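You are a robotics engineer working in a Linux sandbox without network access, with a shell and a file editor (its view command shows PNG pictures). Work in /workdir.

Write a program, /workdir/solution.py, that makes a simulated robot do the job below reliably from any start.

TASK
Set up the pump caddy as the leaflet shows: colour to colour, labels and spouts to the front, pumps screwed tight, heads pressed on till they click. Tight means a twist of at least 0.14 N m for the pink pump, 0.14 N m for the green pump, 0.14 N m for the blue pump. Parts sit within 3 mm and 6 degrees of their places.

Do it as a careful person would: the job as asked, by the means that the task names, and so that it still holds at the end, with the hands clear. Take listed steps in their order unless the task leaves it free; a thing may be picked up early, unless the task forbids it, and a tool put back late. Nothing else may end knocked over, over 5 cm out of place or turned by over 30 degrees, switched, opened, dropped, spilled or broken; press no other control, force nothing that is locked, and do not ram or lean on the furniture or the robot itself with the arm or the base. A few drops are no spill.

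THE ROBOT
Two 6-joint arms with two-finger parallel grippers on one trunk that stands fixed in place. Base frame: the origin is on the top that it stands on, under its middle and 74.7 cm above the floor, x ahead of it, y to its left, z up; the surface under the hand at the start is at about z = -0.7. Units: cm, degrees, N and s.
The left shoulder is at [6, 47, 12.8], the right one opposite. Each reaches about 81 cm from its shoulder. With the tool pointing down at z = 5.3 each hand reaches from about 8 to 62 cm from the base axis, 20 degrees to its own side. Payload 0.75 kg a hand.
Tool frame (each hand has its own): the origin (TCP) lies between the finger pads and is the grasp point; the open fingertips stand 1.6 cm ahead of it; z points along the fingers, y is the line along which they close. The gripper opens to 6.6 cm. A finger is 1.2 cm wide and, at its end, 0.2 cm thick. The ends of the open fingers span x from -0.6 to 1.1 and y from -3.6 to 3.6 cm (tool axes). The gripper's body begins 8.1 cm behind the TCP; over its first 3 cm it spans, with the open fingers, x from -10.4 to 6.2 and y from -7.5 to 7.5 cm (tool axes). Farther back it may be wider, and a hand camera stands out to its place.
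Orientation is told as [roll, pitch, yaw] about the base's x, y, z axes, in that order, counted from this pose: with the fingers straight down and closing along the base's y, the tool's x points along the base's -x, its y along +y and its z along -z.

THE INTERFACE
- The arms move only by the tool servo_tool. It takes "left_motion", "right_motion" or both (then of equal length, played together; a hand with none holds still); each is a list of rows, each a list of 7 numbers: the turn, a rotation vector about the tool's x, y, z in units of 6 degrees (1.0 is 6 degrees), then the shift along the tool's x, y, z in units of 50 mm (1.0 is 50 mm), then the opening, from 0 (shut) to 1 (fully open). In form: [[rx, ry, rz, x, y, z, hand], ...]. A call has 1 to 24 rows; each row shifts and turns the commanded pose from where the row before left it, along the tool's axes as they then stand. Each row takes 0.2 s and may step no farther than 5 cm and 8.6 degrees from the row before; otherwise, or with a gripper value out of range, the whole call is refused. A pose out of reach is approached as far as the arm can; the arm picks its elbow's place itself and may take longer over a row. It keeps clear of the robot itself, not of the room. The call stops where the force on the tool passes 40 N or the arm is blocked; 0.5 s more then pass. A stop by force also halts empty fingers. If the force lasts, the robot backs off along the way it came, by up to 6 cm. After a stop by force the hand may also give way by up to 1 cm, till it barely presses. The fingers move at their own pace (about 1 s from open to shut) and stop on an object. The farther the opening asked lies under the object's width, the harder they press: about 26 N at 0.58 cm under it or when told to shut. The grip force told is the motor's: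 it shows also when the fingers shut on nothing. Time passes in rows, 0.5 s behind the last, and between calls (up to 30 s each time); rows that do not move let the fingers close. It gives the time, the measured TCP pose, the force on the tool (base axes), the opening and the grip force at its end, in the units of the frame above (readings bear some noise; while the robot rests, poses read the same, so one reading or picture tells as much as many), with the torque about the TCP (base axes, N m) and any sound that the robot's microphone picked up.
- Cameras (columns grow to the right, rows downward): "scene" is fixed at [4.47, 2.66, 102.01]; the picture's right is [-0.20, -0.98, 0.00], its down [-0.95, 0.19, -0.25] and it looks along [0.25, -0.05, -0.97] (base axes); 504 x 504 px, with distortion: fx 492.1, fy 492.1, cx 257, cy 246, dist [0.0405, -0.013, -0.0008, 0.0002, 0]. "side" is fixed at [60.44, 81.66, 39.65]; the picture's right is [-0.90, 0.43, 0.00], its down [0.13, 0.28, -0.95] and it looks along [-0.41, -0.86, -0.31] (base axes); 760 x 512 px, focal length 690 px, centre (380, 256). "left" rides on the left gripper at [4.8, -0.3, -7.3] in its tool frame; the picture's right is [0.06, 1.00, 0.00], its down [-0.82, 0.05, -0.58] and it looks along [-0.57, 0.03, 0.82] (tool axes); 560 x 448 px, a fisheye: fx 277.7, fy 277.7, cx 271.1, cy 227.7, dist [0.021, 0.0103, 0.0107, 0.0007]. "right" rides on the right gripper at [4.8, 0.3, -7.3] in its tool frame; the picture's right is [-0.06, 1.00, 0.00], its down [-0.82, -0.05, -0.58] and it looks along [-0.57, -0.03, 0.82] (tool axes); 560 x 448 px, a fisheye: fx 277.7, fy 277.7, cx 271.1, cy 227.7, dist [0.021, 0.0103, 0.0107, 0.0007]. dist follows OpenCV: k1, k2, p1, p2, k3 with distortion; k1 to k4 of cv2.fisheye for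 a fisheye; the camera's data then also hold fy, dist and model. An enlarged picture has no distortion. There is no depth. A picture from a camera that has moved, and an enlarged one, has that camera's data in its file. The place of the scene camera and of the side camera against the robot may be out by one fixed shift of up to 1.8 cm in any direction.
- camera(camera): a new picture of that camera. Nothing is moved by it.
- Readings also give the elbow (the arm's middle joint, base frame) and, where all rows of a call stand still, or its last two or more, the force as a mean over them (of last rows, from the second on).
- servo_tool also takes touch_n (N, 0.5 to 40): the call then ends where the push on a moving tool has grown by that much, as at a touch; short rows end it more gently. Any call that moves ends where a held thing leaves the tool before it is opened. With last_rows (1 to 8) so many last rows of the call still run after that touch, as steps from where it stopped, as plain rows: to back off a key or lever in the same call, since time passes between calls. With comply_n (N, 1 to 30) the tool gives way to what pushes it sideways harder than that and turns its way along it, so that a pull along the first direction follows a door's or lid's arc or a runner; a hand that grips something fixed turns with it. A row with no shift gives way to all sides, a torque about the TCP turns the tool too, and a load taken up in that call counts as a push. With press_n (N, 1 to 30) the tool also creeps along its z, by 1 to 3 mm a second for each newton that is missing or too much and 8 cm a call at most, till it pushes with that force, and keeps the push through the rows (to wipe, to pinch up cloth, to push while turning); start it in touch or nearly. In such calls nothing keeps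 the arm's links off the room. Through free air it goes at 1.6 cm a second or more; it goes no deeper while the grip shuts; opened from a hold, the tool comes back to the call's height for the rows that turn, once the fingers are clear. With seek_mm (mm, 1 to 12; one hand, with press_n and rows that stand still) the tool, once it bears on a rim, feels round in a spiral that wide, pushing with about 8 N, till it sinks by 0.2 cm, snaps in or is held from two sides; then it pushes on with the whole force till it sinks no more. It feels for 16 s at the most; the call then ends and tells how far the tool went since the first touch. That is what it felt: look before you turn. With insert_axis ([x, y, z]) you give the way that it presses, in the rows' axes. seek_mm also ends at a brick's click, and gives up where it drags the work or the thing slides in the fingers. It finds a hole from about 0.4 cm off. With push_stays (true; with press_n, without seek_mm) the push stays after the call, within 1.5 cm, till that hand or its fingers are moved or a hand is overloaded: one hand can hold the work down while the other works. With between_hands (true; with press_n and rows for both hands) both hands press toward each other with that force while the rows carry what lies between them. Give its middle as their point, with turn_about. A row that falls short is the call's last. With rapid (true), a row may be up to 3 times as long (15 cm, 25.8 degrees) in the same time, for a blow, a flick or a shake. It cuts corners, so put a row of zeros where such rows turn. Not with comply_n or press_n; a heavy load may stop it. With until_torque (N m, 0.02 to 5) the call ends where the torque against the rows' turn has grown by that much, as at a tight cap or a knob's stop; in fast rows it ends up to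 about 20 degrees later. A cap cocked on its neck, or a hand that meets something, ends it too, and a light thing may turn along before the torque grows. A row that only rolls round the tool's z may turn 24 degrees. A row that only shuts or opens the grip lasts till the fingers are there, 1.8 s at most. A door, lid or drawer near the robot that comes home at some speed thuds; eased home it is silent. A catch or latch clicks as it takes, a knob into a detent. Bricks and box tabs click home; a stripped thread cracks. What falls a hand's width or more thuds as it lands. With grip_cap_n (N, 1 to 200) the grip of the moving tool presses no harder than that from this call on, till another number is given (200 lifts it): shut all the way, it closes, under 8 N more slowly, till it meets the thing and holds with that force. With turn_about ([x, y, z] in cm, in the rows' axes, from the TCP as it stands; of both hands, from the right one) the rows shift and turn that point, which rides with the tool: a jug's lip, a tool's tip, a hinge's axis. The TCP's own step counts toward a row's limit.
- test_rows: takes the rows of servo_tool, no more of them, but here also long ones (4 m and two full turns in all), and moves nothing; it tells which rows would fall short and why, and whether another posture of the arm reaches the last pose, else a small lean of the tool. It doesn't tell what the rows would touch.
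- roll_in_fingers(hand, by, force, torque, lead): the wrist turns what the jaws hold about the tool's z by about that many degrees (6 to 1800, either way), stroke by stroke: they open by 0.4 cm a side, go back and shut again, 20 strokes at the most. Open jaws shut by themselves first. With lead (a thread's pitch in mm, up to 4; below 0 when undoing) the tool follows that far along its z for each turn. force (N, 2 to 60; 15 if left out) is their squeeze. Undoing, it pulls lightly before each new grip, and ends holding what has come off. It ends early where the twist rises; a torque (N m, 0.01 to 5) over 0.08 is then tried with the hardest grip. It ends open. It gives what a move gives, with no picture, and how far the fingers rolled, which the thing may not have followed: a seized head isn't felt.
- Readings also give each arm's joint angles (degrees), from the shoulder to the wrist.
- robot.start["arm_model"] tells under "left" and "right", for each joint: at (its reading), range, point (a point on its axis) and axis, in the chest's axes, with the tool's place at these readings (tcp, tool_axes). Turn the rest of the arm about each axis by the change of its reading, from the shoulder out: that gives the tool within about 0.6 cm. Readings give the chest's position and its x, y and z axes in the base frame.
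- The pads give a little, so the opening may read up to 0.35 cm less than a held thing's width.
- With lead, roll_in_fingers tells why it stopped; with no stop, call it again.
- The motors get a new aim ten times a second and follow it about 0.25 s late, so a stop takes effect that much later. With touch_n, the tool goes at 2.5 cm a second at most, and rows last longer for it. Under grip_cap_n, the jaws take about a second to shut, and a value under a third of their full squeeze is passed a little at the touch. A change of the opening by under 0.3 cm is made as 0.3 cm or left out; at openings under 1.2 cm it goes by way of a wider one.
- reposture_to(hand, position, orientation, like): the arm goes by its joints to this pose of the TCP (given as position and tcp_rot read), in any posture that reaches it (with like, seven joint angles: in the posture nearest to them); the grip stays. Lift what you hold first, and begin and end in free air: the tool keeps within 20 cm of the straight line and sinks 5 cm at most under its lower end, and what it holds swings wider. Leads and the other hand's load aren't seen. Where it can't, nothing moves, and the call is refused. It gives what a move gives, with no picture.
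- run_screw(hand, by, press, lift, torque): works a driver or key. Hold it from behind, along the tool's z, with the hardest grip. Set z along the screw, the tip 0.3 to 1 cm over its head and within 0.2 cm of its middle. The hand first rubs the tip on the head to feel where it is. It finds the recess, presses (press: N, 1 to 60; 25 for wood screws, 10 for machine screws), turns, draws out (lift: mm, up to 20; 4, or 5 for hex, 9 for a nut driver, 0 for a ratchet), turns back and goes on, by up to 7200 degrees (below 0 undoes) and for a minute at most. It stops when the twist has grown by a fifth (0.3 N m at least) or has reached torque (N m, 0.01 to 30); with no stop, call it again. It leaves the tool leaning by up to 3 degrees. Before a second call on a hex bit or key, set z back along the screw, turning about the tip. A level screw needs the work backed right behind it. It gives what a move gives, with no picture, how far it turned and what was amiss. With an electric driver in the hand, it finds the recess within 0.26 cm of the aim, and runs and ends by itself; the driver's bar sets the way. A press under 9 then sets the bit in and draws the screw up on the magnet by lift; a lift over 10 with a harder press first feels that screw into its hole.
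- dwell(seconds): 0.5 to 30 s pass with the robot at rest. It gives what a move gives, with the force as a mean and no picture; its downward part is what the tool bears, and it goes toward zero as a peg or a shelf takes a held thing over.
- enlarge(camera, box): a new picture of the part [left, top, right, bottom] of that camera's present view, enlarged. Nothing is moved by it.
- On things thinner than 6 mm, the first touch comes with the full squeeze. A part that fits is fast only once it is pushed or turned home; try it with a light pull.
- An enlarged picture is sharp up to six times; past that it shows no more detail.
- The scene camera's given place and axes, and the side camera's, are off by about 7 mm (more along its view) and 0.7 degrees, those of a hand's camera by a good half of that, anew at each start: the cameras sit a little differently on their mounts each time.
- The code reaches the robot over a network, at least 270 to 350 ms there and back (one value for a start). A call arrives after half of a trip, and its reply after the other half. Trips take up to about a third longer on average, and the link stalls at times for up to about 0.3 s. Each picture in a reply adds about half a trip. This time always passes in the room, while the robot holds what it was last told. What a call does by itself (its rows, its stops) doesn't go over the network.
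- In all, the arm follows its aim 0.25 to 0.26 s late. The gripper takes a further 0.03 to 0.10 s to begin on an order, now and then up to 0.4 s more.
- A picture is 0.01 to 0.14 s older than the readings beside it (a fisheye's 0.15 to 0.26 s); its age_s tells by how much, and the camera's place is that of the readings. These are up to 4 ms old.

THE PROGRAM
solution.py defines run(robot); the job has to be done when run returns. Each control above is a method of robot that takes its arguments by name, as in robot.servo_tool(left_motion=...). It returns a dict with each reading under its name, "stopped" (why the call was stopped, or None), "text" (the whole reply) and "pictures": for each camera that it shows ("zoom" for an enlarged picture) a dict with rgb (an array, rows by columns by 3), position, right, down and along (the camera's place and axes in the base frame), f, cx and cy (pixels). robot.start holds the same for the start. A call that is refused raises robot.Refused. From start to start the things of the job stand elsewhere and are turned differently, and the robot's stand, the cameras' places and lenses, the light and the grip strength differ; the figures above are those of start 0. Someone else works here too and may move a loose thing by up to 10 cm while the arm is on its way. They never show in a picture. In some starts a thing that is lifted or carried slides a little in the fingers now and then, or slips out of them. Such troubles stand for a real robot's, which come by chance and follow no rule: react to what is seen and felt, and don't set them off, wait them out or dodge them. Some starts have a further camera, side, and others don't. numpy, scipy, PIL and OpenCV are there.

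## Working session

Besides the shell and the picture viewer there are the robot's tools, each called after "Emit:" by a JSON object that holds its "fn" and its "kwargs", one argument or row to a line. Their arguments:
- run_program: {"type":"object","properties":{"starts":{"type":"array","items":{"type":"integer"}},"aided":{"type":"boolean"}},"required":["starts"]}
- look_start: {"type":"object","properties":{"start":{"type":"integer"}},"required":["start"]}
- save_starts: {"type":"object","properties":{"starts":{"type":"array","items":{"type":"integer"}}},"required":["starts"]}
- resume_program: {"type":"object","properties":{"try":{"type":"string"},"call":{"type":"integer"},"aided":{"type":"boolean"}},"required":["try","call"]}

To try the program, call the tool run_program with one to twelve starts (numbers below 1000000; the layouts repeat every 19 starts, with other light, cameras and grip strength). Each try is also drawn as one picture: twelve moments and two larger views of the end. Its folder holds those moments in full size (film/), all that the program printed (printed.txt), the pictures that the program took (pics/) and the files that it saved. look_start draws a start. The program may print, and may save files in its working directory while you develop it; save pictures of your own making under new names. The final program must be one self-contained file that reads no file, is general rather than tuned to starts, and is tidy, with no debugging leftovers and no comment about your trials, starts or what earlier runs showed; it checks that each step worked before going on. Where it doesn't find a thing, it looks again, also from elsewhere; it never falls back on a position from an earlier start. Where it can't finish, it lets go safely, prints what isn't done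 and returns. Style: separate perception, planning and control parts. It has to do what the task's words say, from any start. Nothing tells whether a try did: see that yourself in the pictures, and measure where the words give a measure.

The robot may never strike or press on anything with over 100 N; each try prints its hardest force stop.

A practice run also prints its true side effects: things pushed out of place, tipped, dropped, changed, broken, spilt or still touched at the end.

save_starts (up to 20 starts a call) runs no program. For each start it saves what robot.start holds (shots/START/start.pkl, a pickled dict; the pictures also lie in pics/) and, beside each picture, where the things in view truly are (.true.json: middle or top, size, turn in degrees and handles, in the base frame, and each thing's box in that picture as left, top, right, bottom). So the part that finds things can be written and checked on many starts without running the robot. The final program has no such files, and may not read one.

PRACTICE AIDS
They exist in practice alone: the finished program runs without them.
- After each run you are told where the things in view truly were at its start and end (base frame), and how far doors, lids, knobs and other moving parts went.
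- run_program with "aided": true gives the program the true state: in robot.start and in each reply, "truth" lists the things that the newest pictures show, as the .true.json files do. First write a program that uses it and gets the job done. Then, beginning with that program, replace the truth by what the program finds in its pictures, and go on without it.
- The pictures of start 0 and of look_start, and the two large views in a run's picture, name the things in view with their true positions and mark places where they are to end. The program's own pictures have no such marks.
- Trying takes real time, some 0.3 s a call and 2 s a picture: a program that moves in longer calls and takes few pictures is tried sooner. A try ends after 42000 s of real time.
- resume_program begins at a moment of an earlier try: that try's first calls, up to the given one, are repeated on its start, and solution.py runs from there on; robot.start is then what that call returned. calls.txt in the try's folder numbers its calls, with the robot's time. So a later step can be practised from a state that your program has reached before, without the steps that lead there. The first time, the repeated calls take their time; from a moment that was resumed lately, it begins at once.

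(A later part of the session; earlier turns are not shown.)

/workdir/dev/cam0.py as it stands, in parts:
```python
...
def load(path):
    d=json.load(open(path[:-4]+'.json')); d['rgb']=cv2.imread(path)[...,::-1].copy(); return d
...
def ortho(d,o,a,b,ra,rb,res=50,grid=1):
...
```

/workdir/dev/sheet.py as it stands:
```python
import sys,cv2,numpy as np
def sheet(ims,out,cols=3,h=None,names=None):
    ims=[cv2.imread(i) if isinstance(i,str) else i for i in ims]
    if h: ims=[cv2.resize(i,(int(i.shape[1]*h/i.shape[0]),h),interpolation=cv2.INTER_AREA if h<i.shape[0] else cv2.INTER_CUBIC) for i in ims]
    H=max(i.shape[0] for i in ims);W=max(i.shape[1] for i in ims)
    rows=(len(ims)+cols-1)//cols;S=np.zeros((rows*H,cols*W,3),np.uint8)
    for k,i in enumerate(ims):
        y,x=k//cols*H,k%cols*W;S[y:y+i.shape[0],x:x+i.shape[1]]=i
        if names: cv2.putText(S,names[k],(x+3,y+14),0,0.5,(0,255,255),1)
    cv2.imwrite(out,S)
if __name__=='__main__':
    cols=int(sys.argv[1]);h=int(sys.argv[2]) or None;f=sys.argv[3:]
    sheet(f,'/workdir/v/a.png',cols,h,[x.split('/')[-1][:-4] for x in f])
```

View /workdir/v/a.png

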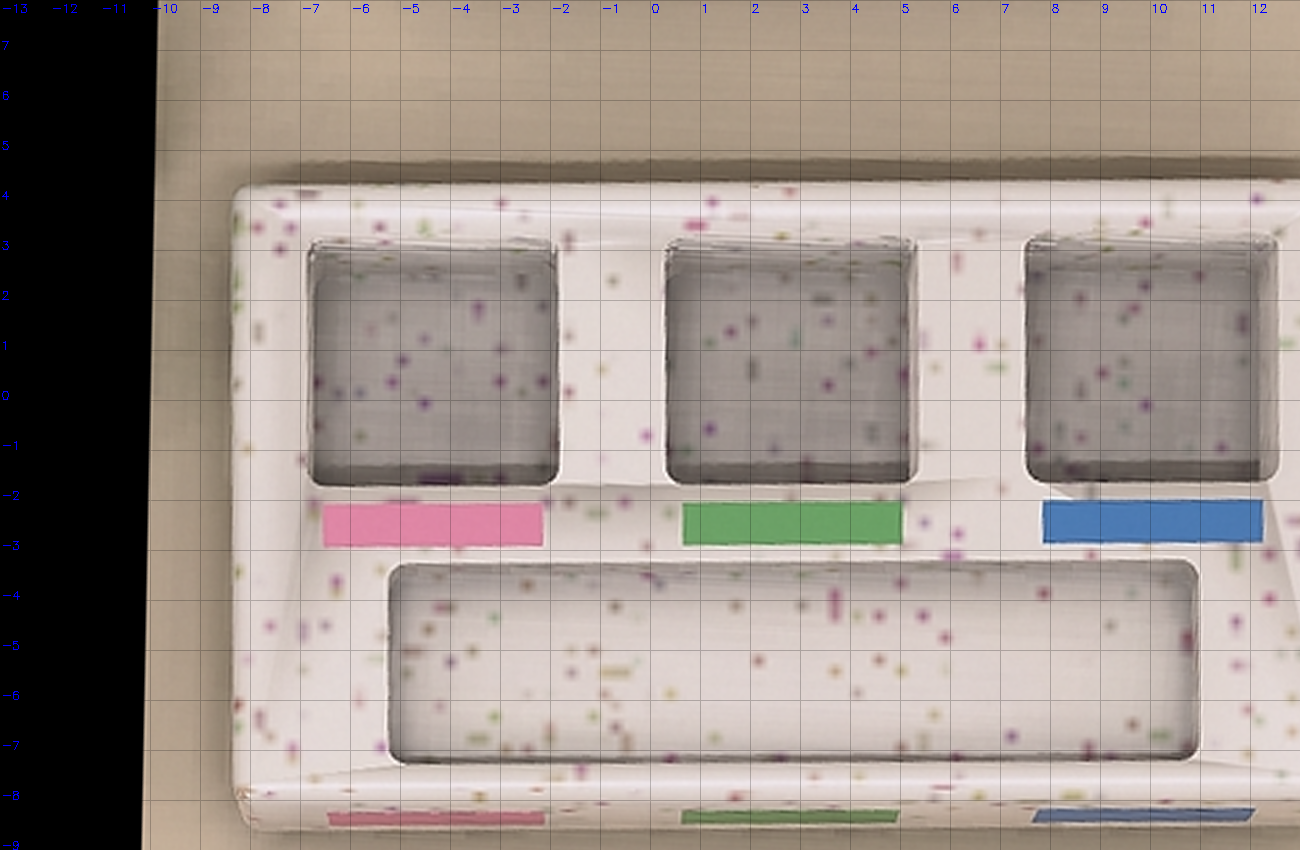

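```bash
cd /workdir
cat > dev/col.py <<'EOF'
import json,cv2,numpy as np
np.set_printoptions(precision=2,suppress=True,linewidth=170,floatmode='fixed',sign=' ')
def white(im):
    x=cv2.blur(im,(3,3)).reshape(-1,3).astype(float); m=x.min(1); s=(x.max(1)-m)/(x.max(1)+1)
    k=m>np.percentile(m,96); return np.median(x[k],0)
for s in range(19):
  for cam in ('scene','right'):
    im=cv2.imread(f'shots/{s}/pics/000_{cam}.png')[...,::-1]; w=white(im); out=f'{s:2d} {cam:5s} w={w.astype(int)} '
    T=json.load(open(f'shots/{s}/pics/000_{cam}.true.json'))['things']
    for c,h0 in (('pink',340),('green',120),('blue',215)):
        px=[]
        for t in T:
            if t['name'].startswith(c) and ('bottle' in t['name'] or 'pump' in t['name']) and 'box' in t:
                l,tp,r,b=t['box']; px.append(im[tp:b,l:r].reshape(-1,3))
        if not px: continue
        px=np.vstack(px)/w; hsv=cv2.cvtColor(px[None].astype(np.float32),cv2.COLOR_RGB2HSV)[0]
        k=(abs((hsv[:,0]-h0+180)%360-180)<30)&(hsv[:,1]>.25)
        if k.sum()>20: out+=f' {c[0]} h{np.percentile((hsv[k,0]-h0+180)%360-180+h0,[10,90]).astype(int)} s{np.percentile(hsv[k,1],[10,90])}'
    print(out)
EOF
python3 dev/col.py
```

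```text
 0 scene w=[ 215  203  195]  p h[ 335  362] s[ 0.30  0.43] g h[ 104  125] s[ 0.27  0.43] b h[ 217  220] s[ 0.40  0.64]
 0 right w=[ 226  234  208]  p h[ 339  364] s[ 0.32  0.40] g h[ 105  132] s[ 0.28  0.39] b h[ 215  221] s[ 0.36  0.62]
 1 scene w=[ 254  233  228]  p h[ 339  363] s[ 0.28  0.43] g h[  99  125] s[ 0.29  0.40] b h[ 215  221] s[ 0.32  0.60]
 1 right w=[ 239  224  213]  p h[ 338  358] s[ 0.31  0.43] g h[ 107  131] s[ 0.30  0.36] b h[ 213  216] s[ 0.34  0.58]
 2 scene w=[ 243  224  199]  p h[ 334  357] s[ 0.29  0.40] g h[ 109  139] s[ 0.29  0.41] b h[ 216  222] s[ 0.35  0.64]
 2 right w=[ 233  231  203]  p h[ 355  367] s[ 0.34  0.43] g h[ 106  122] s[ 0.36  0.40] b h[ 215  218] s[ 0.36  0.62]
 3 scene w=[ 226  231  209]  p h[ 329  353] s[ 0.27  0.39] g h[  99  118] s[ 0.29  0.41] b h[ 212  218] s[ 0.34  0.62]
 3 right w=[ 235  222  212]  p h[ 334  356] s[ 0.29  0.38] g h[ 101  125] s[ 0.30  0.39] b h[ 215  221] s[ 0.36  0.60]
 4 scene w=[ 209  191  177]  p h[ 333  354] s[ 0.30  0.47] g h[ 101  128] s[ 0.31  0.45] b h[ 216  222] s[ 0.31  0.65]
 4 right w=[ 193  184  170]  p h[ 341  355] s[ 0.35  0.42] g h[ 103  133] s[ 0.37  0.45] b h[ 217  222] s[ 0.41  0.67]
 5 scene w=[ 238  227  209]  p h[ 327  347] s[ 0.30  0.46] g h[ 102  125] s[ 0.28  0.41] b h[ 213  219] s[ 0.29  0.61]
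 5 right w=[ 227  207  191]  p h[ 334  356] s[ 0.32  0.44] g h[  99  130] s[ 0.28  0.41] b h[ 215  221] s[ 0.36  0.65]
 6 scene w=[ 227  223  194]  p h[ 336  356] s[ 0.32  0.50] g h[ 101  130] s[ 0.28  0.48] b h[ 214  218] s[ 0.39  0.74]
 6 right w=[ 244  229  210]  p h[ 333  349] s[ 0.32  0.46] g h[ 100  123] s[ 0.34  0.41] b h[ 214  220] s[ 0.36  0.64]
 7 scene w=[ 203  206  189]  p h[ 338  357] s[ 0.30  0.41] g h[ 105  132] s[ 0.28  0.41] b h[ 216  221] s[ 0.35  0.64]
 7 right w=[ 228  215  204]  p h[ 332  359] s[ 0.30  0.43] g h[ 100  127] s[ 0.28  0.43] b h[ 214  220] s[ 0.41  0.65]
 8 scene w=[ 196  190  157]  p h[ 331  353] s[ 0.29  0.43] g h[ 100  125] s[ 0.29  0.41] b h[ 212  217] s[ 0.38  0.60]
 8 right w=[ 245  215  195]  p h[ 333  357] s[ 0.32  0.43] g h[ 100  127] s[ 0.32  0.40] b h[ 215  218] s[ 0.38  0.62]
 9 scene w=[ 215  207  194]  p h[ 333  354] s[ 0.30  0.44] g h[ 101  128] s[ 0.33  0.48] b h[ 214  219] s[ 0.41  0.69]
 9 right w=[ 232  208  196]  p h[ 331  350] s[ 0.31  0.47] g h[ 101  131] s[ 0.27  0.45] b h[ 214  219] s[ 0.38  0.66]
10 scene w=[ 241  220  191]  p h[ 327  350] s[ 0.32  0.48] g h[ 102  125] s[ 0.31  0.48] b h[ 213  218] s[ 0.36  0.71]
10 right w=[ 226  215  189]  p h[ 330  351] s[ 0.34  0.50] g h[ 100  125] s[ 0.35  0.47] b h[ 214  218] s[ 0.39  0.65]
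11 scene w=[ 226  197  181]  p h[ 328  355] s[ 0.29  0.42] g h[  98  121] s[ 0.29  0.42] b h[ 213  219] s[ 0.36  0.64]
11 right w=[ 245  233  204]  p h[ 322  345] s[ 0.30  0.41] g h[ 101  120] s[ 0.38  0.45] b h[ 212  216] s[ 0.41  0.65]
12 scene w=[ 244  223  217]  p h[ 334  354] s[ 0.32  0.47] g h[ 103  125] s[ 0.33  0.45] b h[ 214  219] s[ 0.36  0.70]
12 right w=[ 212  198  189]  g h[ 110  130] s[ 0.32  0.38] b h[ 218  222] s[ 0.36  0.60]
13 scene w=[ 207  185  167]  p h[ 328  354] s[ 0.33  0.48] g h[  99  125] s[ 0.34  0.50] b h[ 214  219] s[ 0.33  0.73]
13 right w=[ 191  185  159]  p h[ 323  339] s[ 0.28  0.36] g h[ 104  131] s[ 0.31  0.42] b h[ 211  218] s[ 0.35  0.64]
14 scene w=[ 224  218  194]  p h[ 337  357] s[ 0.28  0.39] g h[ 112  133] s[ 0.28  0.45] b h[ 217  221] s[ 0.33  0.67]
14 right w=[ 255  254  245]  p h[ 339  359] s[ 0.34  0.44] g h[  98  117] s[ 0.36  0.41] b h[ 217  224] s[ 0.35  0.61]
15 scene w=[ 212  205  181]  p h[ 344  362] s[ 0.30  0.42] g h[ 103  134] s[ 0.29  0.43] b h[ 219  222] s[ 0.35  0.65]
15 right w=[ 197  201  181]  p h[ 338  359] s[ 0.32  0.45] g h[ 107  132] s[ 0.34  0.45] b h[ 216  221] s[ 0.37  0.65]
16 scene w=[ 238  213  181]  p h[ 328  351] s[ 0.31  0.48] g h[  97  122] s[ 0.30  0.45] b h[ 213  217] s[ 0.38  0.69]
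16 right w=[ 228  187  171]  p h[ 328  349] s[ 0.31  0.42] g h[  98  119] s[ 0.34  0.46] b h[ 214  219] s[ 0.34  0.64]
17 scene w=[ 235  224  205]  p h[ 338  355] s[ 0.29  0.40] g h[ 109  133] s[ 0.28  0.42] b h[ 215  219] s[ 0.35  0.60]
17 right w=[ 222  208  184]  p h[ 333  357] s[ 0.32  0.44] g h[  99  125] s[ 0.32  0.42] b h[ 214  218] s[ 0.36  0.66]
18 scene w=[ 241  231  223]  p h[ 336  356] s[ 0.29  0.42] g h[ 109  127] s[ 0.29  0.40] b h[ 215  220] s[ 0.34  0.61]
18 right w=[ 230  232  228] 
```

```bash
cd /workdir; python3 -c "
import sys; sys.path.insert(0,'dev')
from cam0 import *
from sheet import sheet
def side(f,c,ra,rb,res):
    d=load(f); c=np.array(c,float); w=c-np.array(d['position']); w[2]=0; w/=np.linalg.norm(w); a=np.array([w[1],-w[0],0])
    return ortho(d,c,a,[0,0,1],ra,rb,res)
P='runs/004_start0/pics/'
a=side(P+'004_zoom.png',[29.6,-29.5,0.2],(-4,4),(-3,13),60)
b=side(P+'007_zoom.png',[39.6,11.2,0.2],(-5,5),(-3,13),60)
c=side(P+'005_zoom.png',[37.7,-22.6,0.2],(-4,6),(-3,3),80)
e=side(P+'006_zoom.png',[39.6,11.2,0.2],(-5,5),(6,12),80)
cv2.imwrite('v/a.png',np.hstack([a,b,np.vstack([c,e])]))
"
```

```text
(no output)
```

View /workdir/v/a.png

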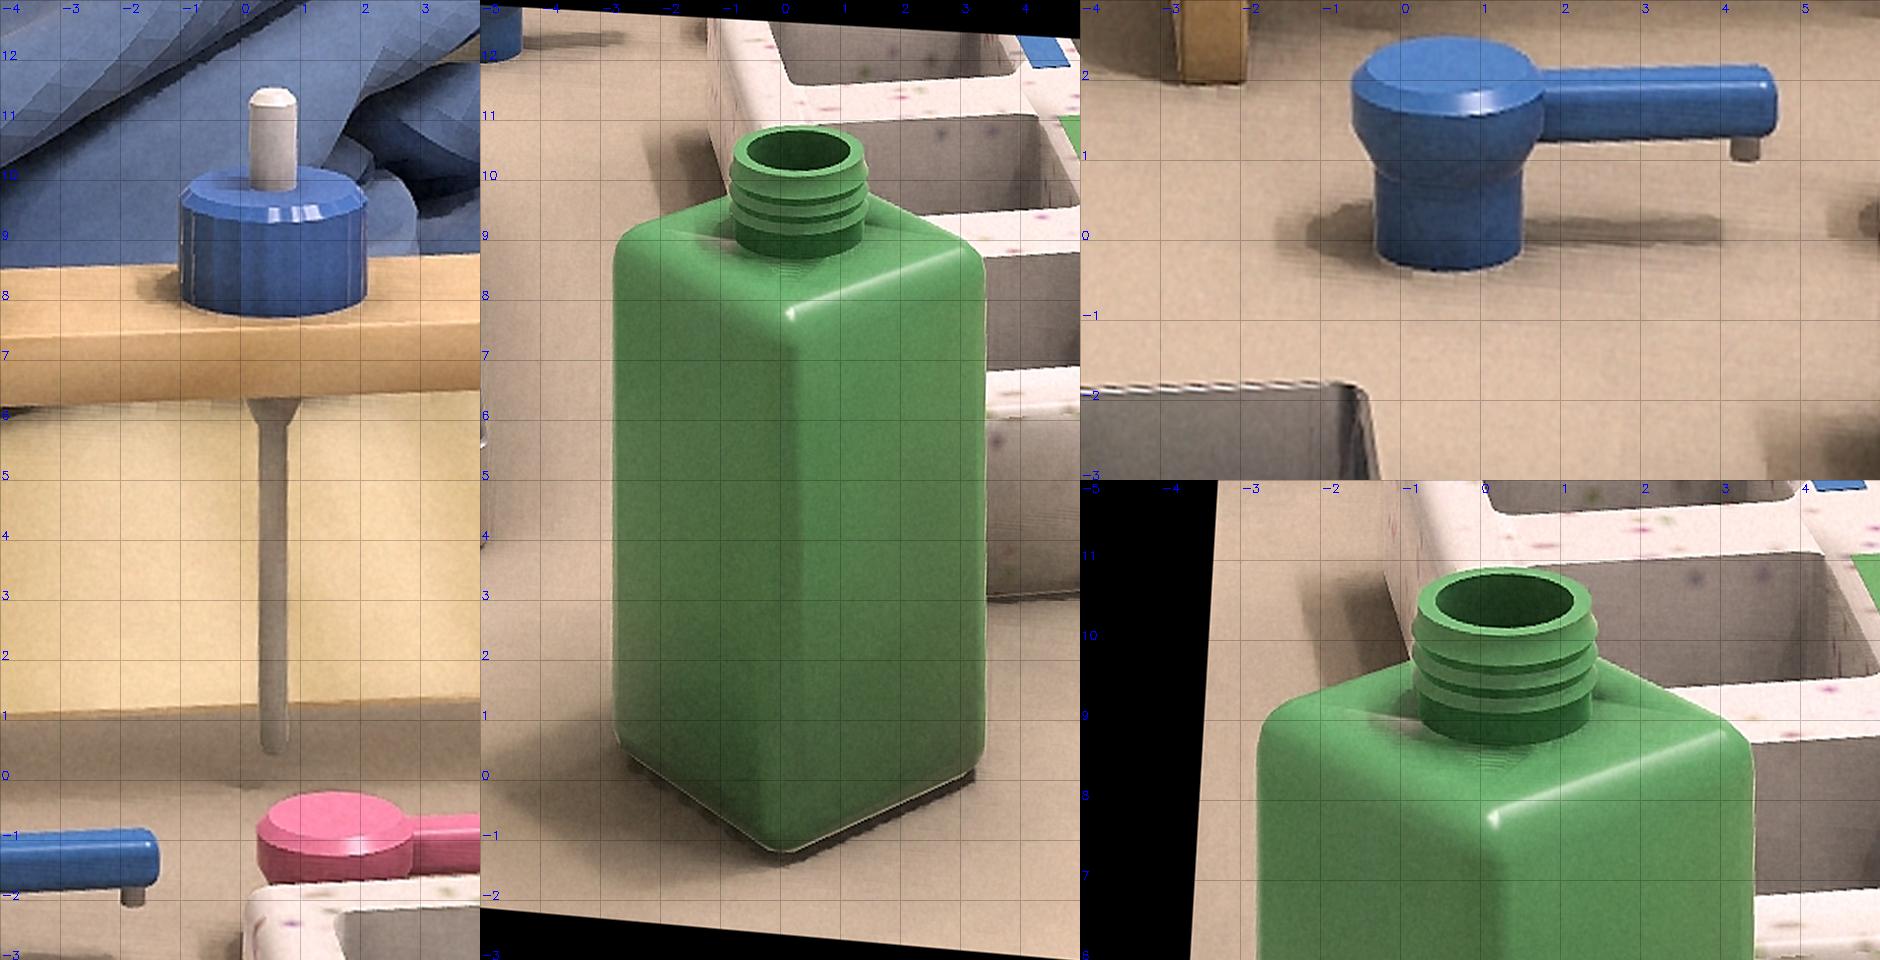

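```bash
mkdir -p /workdir/src; cd /workdir
cat > src/00_head.py <<'EOF'
"""Sets up the pump caddy: drip trough, bottles, pumps and pump heads, in the leaflet's order.

Parts of the program:
  geometry    poses and the arms' kinematics
  models      the shapes of the parts and of the fingers
  perception  pictures, fitting of models to edges, finding the parts, calibration of the arms
  planning    choice of grips, arms and free places
  control     moving an arm precisely in spite of its friction
  task        the steps of the job, each with its check

Lengths are in cm; joint angles are in degrees, other angles in radians unless a name says otherwise.
"""
import itertools
import math

import cv2
import numpy as np
from scipy.spatial import ConvexHull
from scipy.spatial.transform import Rotation

COLOURS = ("pink", "green", "blue")
SIDES = ("left", "right")
DEG = math.pi / 180
EOF
cat > src/10_geometry.py <<'EOF'


# ======================================================================================
# Geometry
# ======================================================================================

X, Y, Z = np.eye(3)
FINGERS_DOWN = np.diag([-1.0, 1.0, -1.0])


def unit(v):
    v = np.asarray(v, float)
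    return v / np.maximum(np.linalg.norm(v, axis=-1, keepdims=True), 1e-12)


def rot(vector):
    return cv2.Rodrigues(np.asarray(vector, float).reshape(3, 1))[0]


def rot_vector(matrix):
    return Rotation.from_matrix(matrix).as_rotvec()


def pose(rotation=None, position=None):
    T = np.eye(4)
    if rotation is not None:
        T[:3, :3] = rotation
    if position is not None:
        T[:3, 3] = position
    return T


def level_pose(x, y, z, yaw=0.0):
    return pose(rot(Z * yaw), [x, y, z])


def inverse(T):
    return pose(T[:3, :3].T, -T[:3, :3].T @ T[:3, 3])


def apply(T, points):
    return np.asarray(points, float) @ T[:3, :3].T + T[:3, 3]


def shifted(T, shift):
    return pose(T[:3, :3], T[:3, 3] + shift)


def nudged(T, twist):
    """T shifted by twist[:3] and turned about its own origin by twist[3:], both in the outer axes."""
    return pose(rot(twist[3:]) @ T[:3, :3], T[:3, 3] + twist[:3])


def twist_between(start, end):
    return np.r_[end[:3, 3] - start[:3, 3], rot_vector(end[:3, :3] @ start[:3, :3].T)]


def blend(start, end, share):
    return nudged(start, share * twist_between(start, end))


def wrap(angle, period=2 * math.pi):
    return (angle + period / 2) % period - period / 2


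def heading(vector):
    return math.atan2(vector[1], vector[0])


def yaw_of(T):
    return heading(T[:3, 0])


def tilt_of(T):
    return math.acos(np.clip(T[2, 2], -1, 1))


def cross_matrix(v):
    return np.array([[0, -v[2], v[1]], [v[2], 0, -v[0]], [-v[1], v[0], 0.0]])


def spread(shift, turn):
    """Covariance of a pose from standard deviations: cm and degrees, each one value or three."""
    return np.diag(np.r_[np.broadcast_to(shift, 3), np.broadcast_to(turn, 3) * DEG] ** 2)


class Kinematics:
    """The six joints of one arm as its motors read them."""

    JOINTS = [0, 1, 3, 4, 5, 6]

    def __init__(self, start, side):
        model = start["arm_model"][side]
        chest = pose(Rotation.from_matrix(np.array(start["chest axes"]).T).as_matrix(), start["chest position"])
        self.at = np.array(model["at"])[self.JOINTS]
        self.limits = np.array(model["range"])[self.JOINTS]
        self.points = apply(chest, np.array(model["point"])[self.JOINTS])
        self.axes = unit(np.array(model["axis"])[self.JOINTS] @ chest[:3, :3].T)
        self.tool = chest @ pose(Rotation.from_matrix(np.array(model["tool_axes"]).T).as_matrix(), model["tcp"])
        self.shoulder = self.points[1]

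    def chain(self, q):
        """The tool's pose, and a point on each joint's axis and that axis."""
        R, t = np.eye(3), np.zeros(3)
        points, axes = np.empty((6, 3)), np.empty((6, 3))
        for i in range(6):
            points[i], axes[i] = R @ self.points[i] + t, R @ self.axes[i]
            turn = rot(axes[i] * ((q[i] - self.at[i]) * DEG))
            R, t = turn @ R, turn @ (t - points[i]) + points[i]
        return pose(R, t) @ self.tool, points, axes

    def forward(self, q):
        return self.chain(q)[0]

    def jacobian(self, q):
        """The tool's pose and its twist for each degree of each joint."""
        T, points, axes = self.chain(q)
        return T, np.vstack([np.cross(axes, T[:3, 3] - points).T, axes.T]) * DEG

    def solve(self, target, q):
        """Joint angles near q for the target, and by how much (cm) they miss it."""
        q = np.array(q, float)
        weight = np.array([1, 1, 1, 20, 20, 20.0])
        for _ in range(40):
            T, J = self.jacobian(q)
            error, J = twist_between(T, target) * weight, J * weight[:, None]
            step = np.linalg.solve(J.T @ J + 1e-5 * np.eye(6), J.T @ error)
            moved = np.clip(q + step / max(1.0, abs(step).max() / 20), self.limits[:, 0], self.limits[:, 1]) - q
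            if abs(moved).max() < 1e-3:
                break
            q += moved
        return q, float(np.linalg.norm(error))
EOF
cat > dev/build.py <<'EOF'
import glob,sys
parts=sorted(glob.glob('/workdir/src/*.py'))+sys.argv[1:]
open('/workdir/solution.py','w').write(''.join(open(p).read() for p in parts))
EOF
cat > dev/exp_calib.py <<'EOF'

import pickle
def rpy2R(rpy): return Rotation.from_euler('xyz',rpy,degrees=True).as_matrix()@FINGERS_DOWN
def run(robot):
    log=[('start',{},dict(robot.start))]
    def call(n,**k):
        o=getattr(robot,n)(**k); log.append((n,k,dict(o))); return o
    st=robot.start; rng=np.random.default_rng(1)
    cmd={h:pose(rpy2R(st[h+'_tcp_rot']),st[h+'_position']) for h in SIDES}
    kin={h:Kinematics(st,h) for h in SIDES}
    def go(h,T,op=1.0):
        tw=twist_between(cmd[h],T); n=int(max(1,np.ceil(np.linalg.norm(tw[:3])/4),np.ceil(np.linalg.norm(tw[3:])/DEG/8)))
        rows=[];A=cmd[h]
        for i in range(n):
            B=blend(cmd[h],T,(i+1)/n); D=inverse(A)@B; rows.append([*map(float,rot_vector(D[:3,:3])/DEG/6),*map(float,D[:3,3]/5),op]);A=B
        rows.append([0,0,0,0,0,0,op])
        for i in range(0,len(rows),24): o=call('servo_tool',**{h+'_motion':rows[i:i+24]})
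        cmd[h]=T
        if o['stopped']: print('STOP',o['stopped'])
        return o
    def P(p,rpy=(0,0,0)): return pose(rpy2R(rpy),p)
    park={'left':P([25,50,26]),'right':P([25,-50,26])}
    for h in SIDES: go(h,P([*cmd[h][:2,3],24])); go(h,park[h])
    call('camera',camera='scene')
    call('enlarge',camera='scene',box=[100,100,400,400])
    C=np.array([30.8,2.1,0])
    for h,sg in (('left',1),('right',-1)):
        go(h,P([27,2+4*sg,20]))
        go(h,P([29,2+2*sg,12]))
        for op in (1,0.75,0.5,0.25,0,1):
            go(h,cmd[h],op); call('dwell',seconds=1.0); call('camera',camera=h)
            if op in (0,.5): call('enlarge',camera=h,box=[170,110,390,270])
        q=kin[h].solve(cmd[h],kin[h].at)[0]
        n=0
        while n<22:
            yaw=rng.uniform(-100,100); tilt=rng.uniform(0,35)*(n%2); az=rng.normal(-sg*65,35)*DEG
            R=rot(np.array([np.sin(az),-np.cos(az),0])*tilt*DEG)@rpy2R([0,0,yaw])
            z=rng.uniform(9,22); aim=C+[rng.uniform(-4,4),rng.uniform(-6,6),4]
            look=R@unit([-0.35,0,0.93]); cam=aim-look*(z+7-4)/(-look[2]); p=cam-R@[4.8,0,-7.3]
            T=pose(R,p); q2,miss=kin[h].solve(T,q)
            if miss>0.01 or q2[2]<30 or p[1]>9 or p[1]<-12 or p[0]>40 or p[0]<18 or p[2]<9 or -look[2]<0.6 or abs(q2[5])>165 or q2[4]<25: continue
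            if p[2]<15 and p[1]>4: continue
            go(h,T); q=q2; call('camera',camera=h); n+=1
        go(h,P([27,2+4*sg,20])); go(h,park[h])
    pickle.dump(log,open('log.pkl','wb'))
EOF
python3 dev/build.py dev/exp_calib.py; python3 -c "import ast;ast.parse(open('solution.py').read())"
```

```text
(no output)
```

Emit:
{"fn": "run_program", "kwargs": {
  "starts": [17,36]
}}

```text
start 17: the program ran to its end; ended at 224 s after 142 calls; force stops 0; side effects: none; picture: runs/005_start17/film.png
truly, at the start (base frame, cm): pink shampoo bottle middle [33.9, 20.1, 5.5], turned 11.0 degrees; green conditioner bottle middle [25.0, 27.9, 5.5], turned -19.0 degrees; blue body wash bottle middle [11.2, 26.2, 1.8], turned -25.0 degrees; drip trough middle [47.2, 1.0, 1.3], turned 82.0 degrees; pink pump middle [28.5, -23.5, 6.5], turned -88.0 degrees; pink pump head middle [33.8, -15.3, 1.4], turned -88.0 degrees; green pump middle [42.5, -23.1, 6.5], turned -88.0 degrees; green pump head middle [26.8, -15.5, 1.4], turned -88.0 degrees; blue pump middle [35.5, -23.3, 6.5], turned -88.0 degrees; blue pump head middle [40.8, -15.1, 1.4], turned -88.0 degrees; pump caddy middle [30.8, 2.1, 2.1], turned -88.0 degrees; caddy work board middle [46.8, 2.6, 4.0], turned -88.0 degrees; caddy leaflet middle [63.5, 9.0, 13.5], turned -88.0 degrees; orange coupling middle [31.5, 43.9, 1.1], turned -96.0 degrees; green coupling middle [22.1, 43.6, 1.1], turned -96.0 degrees; inlet block middle [47.9, 48.1, 4.2], turned -88.0 degrees
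truly, at the end (base frame, cm): pink shampoo bottle middle [33.9, 20.1, 5.5], turned 11.0 degrees; green conditioner bottle middle [25.0, 27.9, 5.5], turned -19.0 degrees; blue body wash bottle middle [11.2, 26.2, 1.8], turned -25.0 degrees; drip trough middle [47.2, 1.0, 1.3], turned 82.0 degrees; pink pump middle [28.5, -23.5, 6.5], turned -88.0 degrees; pink pump head middle [33.8, -15.3, 1.4], turned -88.0 degrees; green pump middle [42.5, -23.1, 6.5], turned -88.0 degrees; green pump head middle [26.8, -15.5, 1.4], turned -88.0 degrees; blue pump middle [35.5, -23.3, 6.5], turned -88.0 degrees; blue pump head middle [40.8, -15.1, 1.4], turned -88.0 degrees; green coupling middle [22.1, 43.6, 1.1], turned -96.0 degrees; orange coupling middle [31.5, 43.9, 1.1], turned -96.0 degrees; blue pyjama shorts middle [36.2, -58.7, 2.7], its own corners (two of the hem, then the upper outer ends) [[35.3, -63.5, -0.5], [47.1, -62.5, -0.5], [48.2, -51.6, -0.2], [33.2, -49.5, -0.3]], the middle of its top edge [43.8, -56.3, -0.5], 19% lying open; inlet block middle [47.9, 48.1, 4.2], turned -88.0 degrees; doser work board middle [44.8, 71.5, 2.3], turned -88.0 degrees; tube chart middle [62.0, 62.0, 13.5], turned -88.0 degrees

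start 36: the program ran to its end; ended at 229 s after 142 calls; force stops 0; side effects: none; picture: runs/005_start36/film.png
truly, at the start (base frame, cm): pink shampoo bottle middle [33.9, 20.1, 5.5], turned 11.0 degrees; green conditioner bottle middle [25.0, 27.9, 5.5], turned -19.0 degrees; blue body wash bottle middle [11.2, 26.2, 1.8], turned -25.0 degrees; drip trough middle [47.2, 1.0, 1.3], turned 82.0 degrees; pink pump middle [28.5, -23.5, 6.5], turned -88.0 degrees; pink pump head middle [33.8, -15.3, 1.4], turned -88.0 degrees; green pump middle [42.5, -23.1, 6.5], turned -88.0 degrees; green pump head middle [26.8, -15.5, 1.4], turned -88.0 degrees; blue pump middle [35.5, -23.3, 6.5], turned -88.0 degrees; blue pump head middle [40.8, -15.1, 1.4], turned -88.0 degrees; pump caddy middle [30.8, 2.1, 2.1], turned -88.0 degrees; caddy work board middle [46.8, 2.6, 4.0], turned -88.0 degrees; caddy leaflet middle [63.5, 9.0, 13.5], turned -88.0 degrees; orange coupling middle [31.5, 43.9, 1.1], turned -96.0 degrees; green coupling middle [22.1, 43.6, 1.1], turned -96.0 degrees; blue pyjama shorts middle [36.2, -58.7, 2.7], its own corners (two of the hem, then the upper outer ends) [[35.3, -63.5, -0.5], [47.1, -62.5, -0.5], [48.2, -51.6, -0.2], [33.2, -49.5, -0.3]], the middle of its top edge [43.8, -56.3, -0.5], 19% lying open
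truly, at the end (base frame, cm): pink shampoo bottle middle [33.9, 20.1, 5.5], turned 11.0 degrees; green conditioner bottle middle [25.0, 27.9, 5.5], turned -19.0 degrees; blue body wash bottle middle [11.2, 26.2, 1.8], turned -25.0 degrees; drip trough middle [47.2, 1.0, 1.3], turned 82.0 degrees; pink pump middle [28.5, -23.5, 6.5], turned -88.0 degrees; pink pump head middle [33.8, -15.3, 1.4], turned -88.0 degrees; green pump middle [42.5, -23.1, 6.5], turned -88.0 degrees; green pump head middle [26.8, -15.5, 1.4], turned -88.0 degrees; blue pump middle [35.5, -23.3, 6.5], turned -88.0 degrees; blue pump head middle [40.8, -15.1, 1.4], turned -88.0 degrees; blue coupling middle [26.6, 49.8, 1.1], turned -96.0 degrees; green coupling middle [22.1, 43.6, 1.1], turned -96.0 degrees; orange coupling middle [31.5, 43.9, 1.1], turned -96.0 degrees; pink coupling middle [36.0, 50.0, 1.1], turned -96.0 degrees; blue pyjama shorts middle [36.2, -58.7, 2.7], its own corners (two of the hem, then the upper outer ends) [[35.3, -63.5, -0.5], [47.1, -62.5, -0.5], [48.2, -51.6, -0.2], [33.2, -49.5, -0.3]], the middle of its top edge [43.8, -56.3, -0.5], 19% lying open; inlet block middle [47.9, 48.1, 4.2], turned -88.0 degrees
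```

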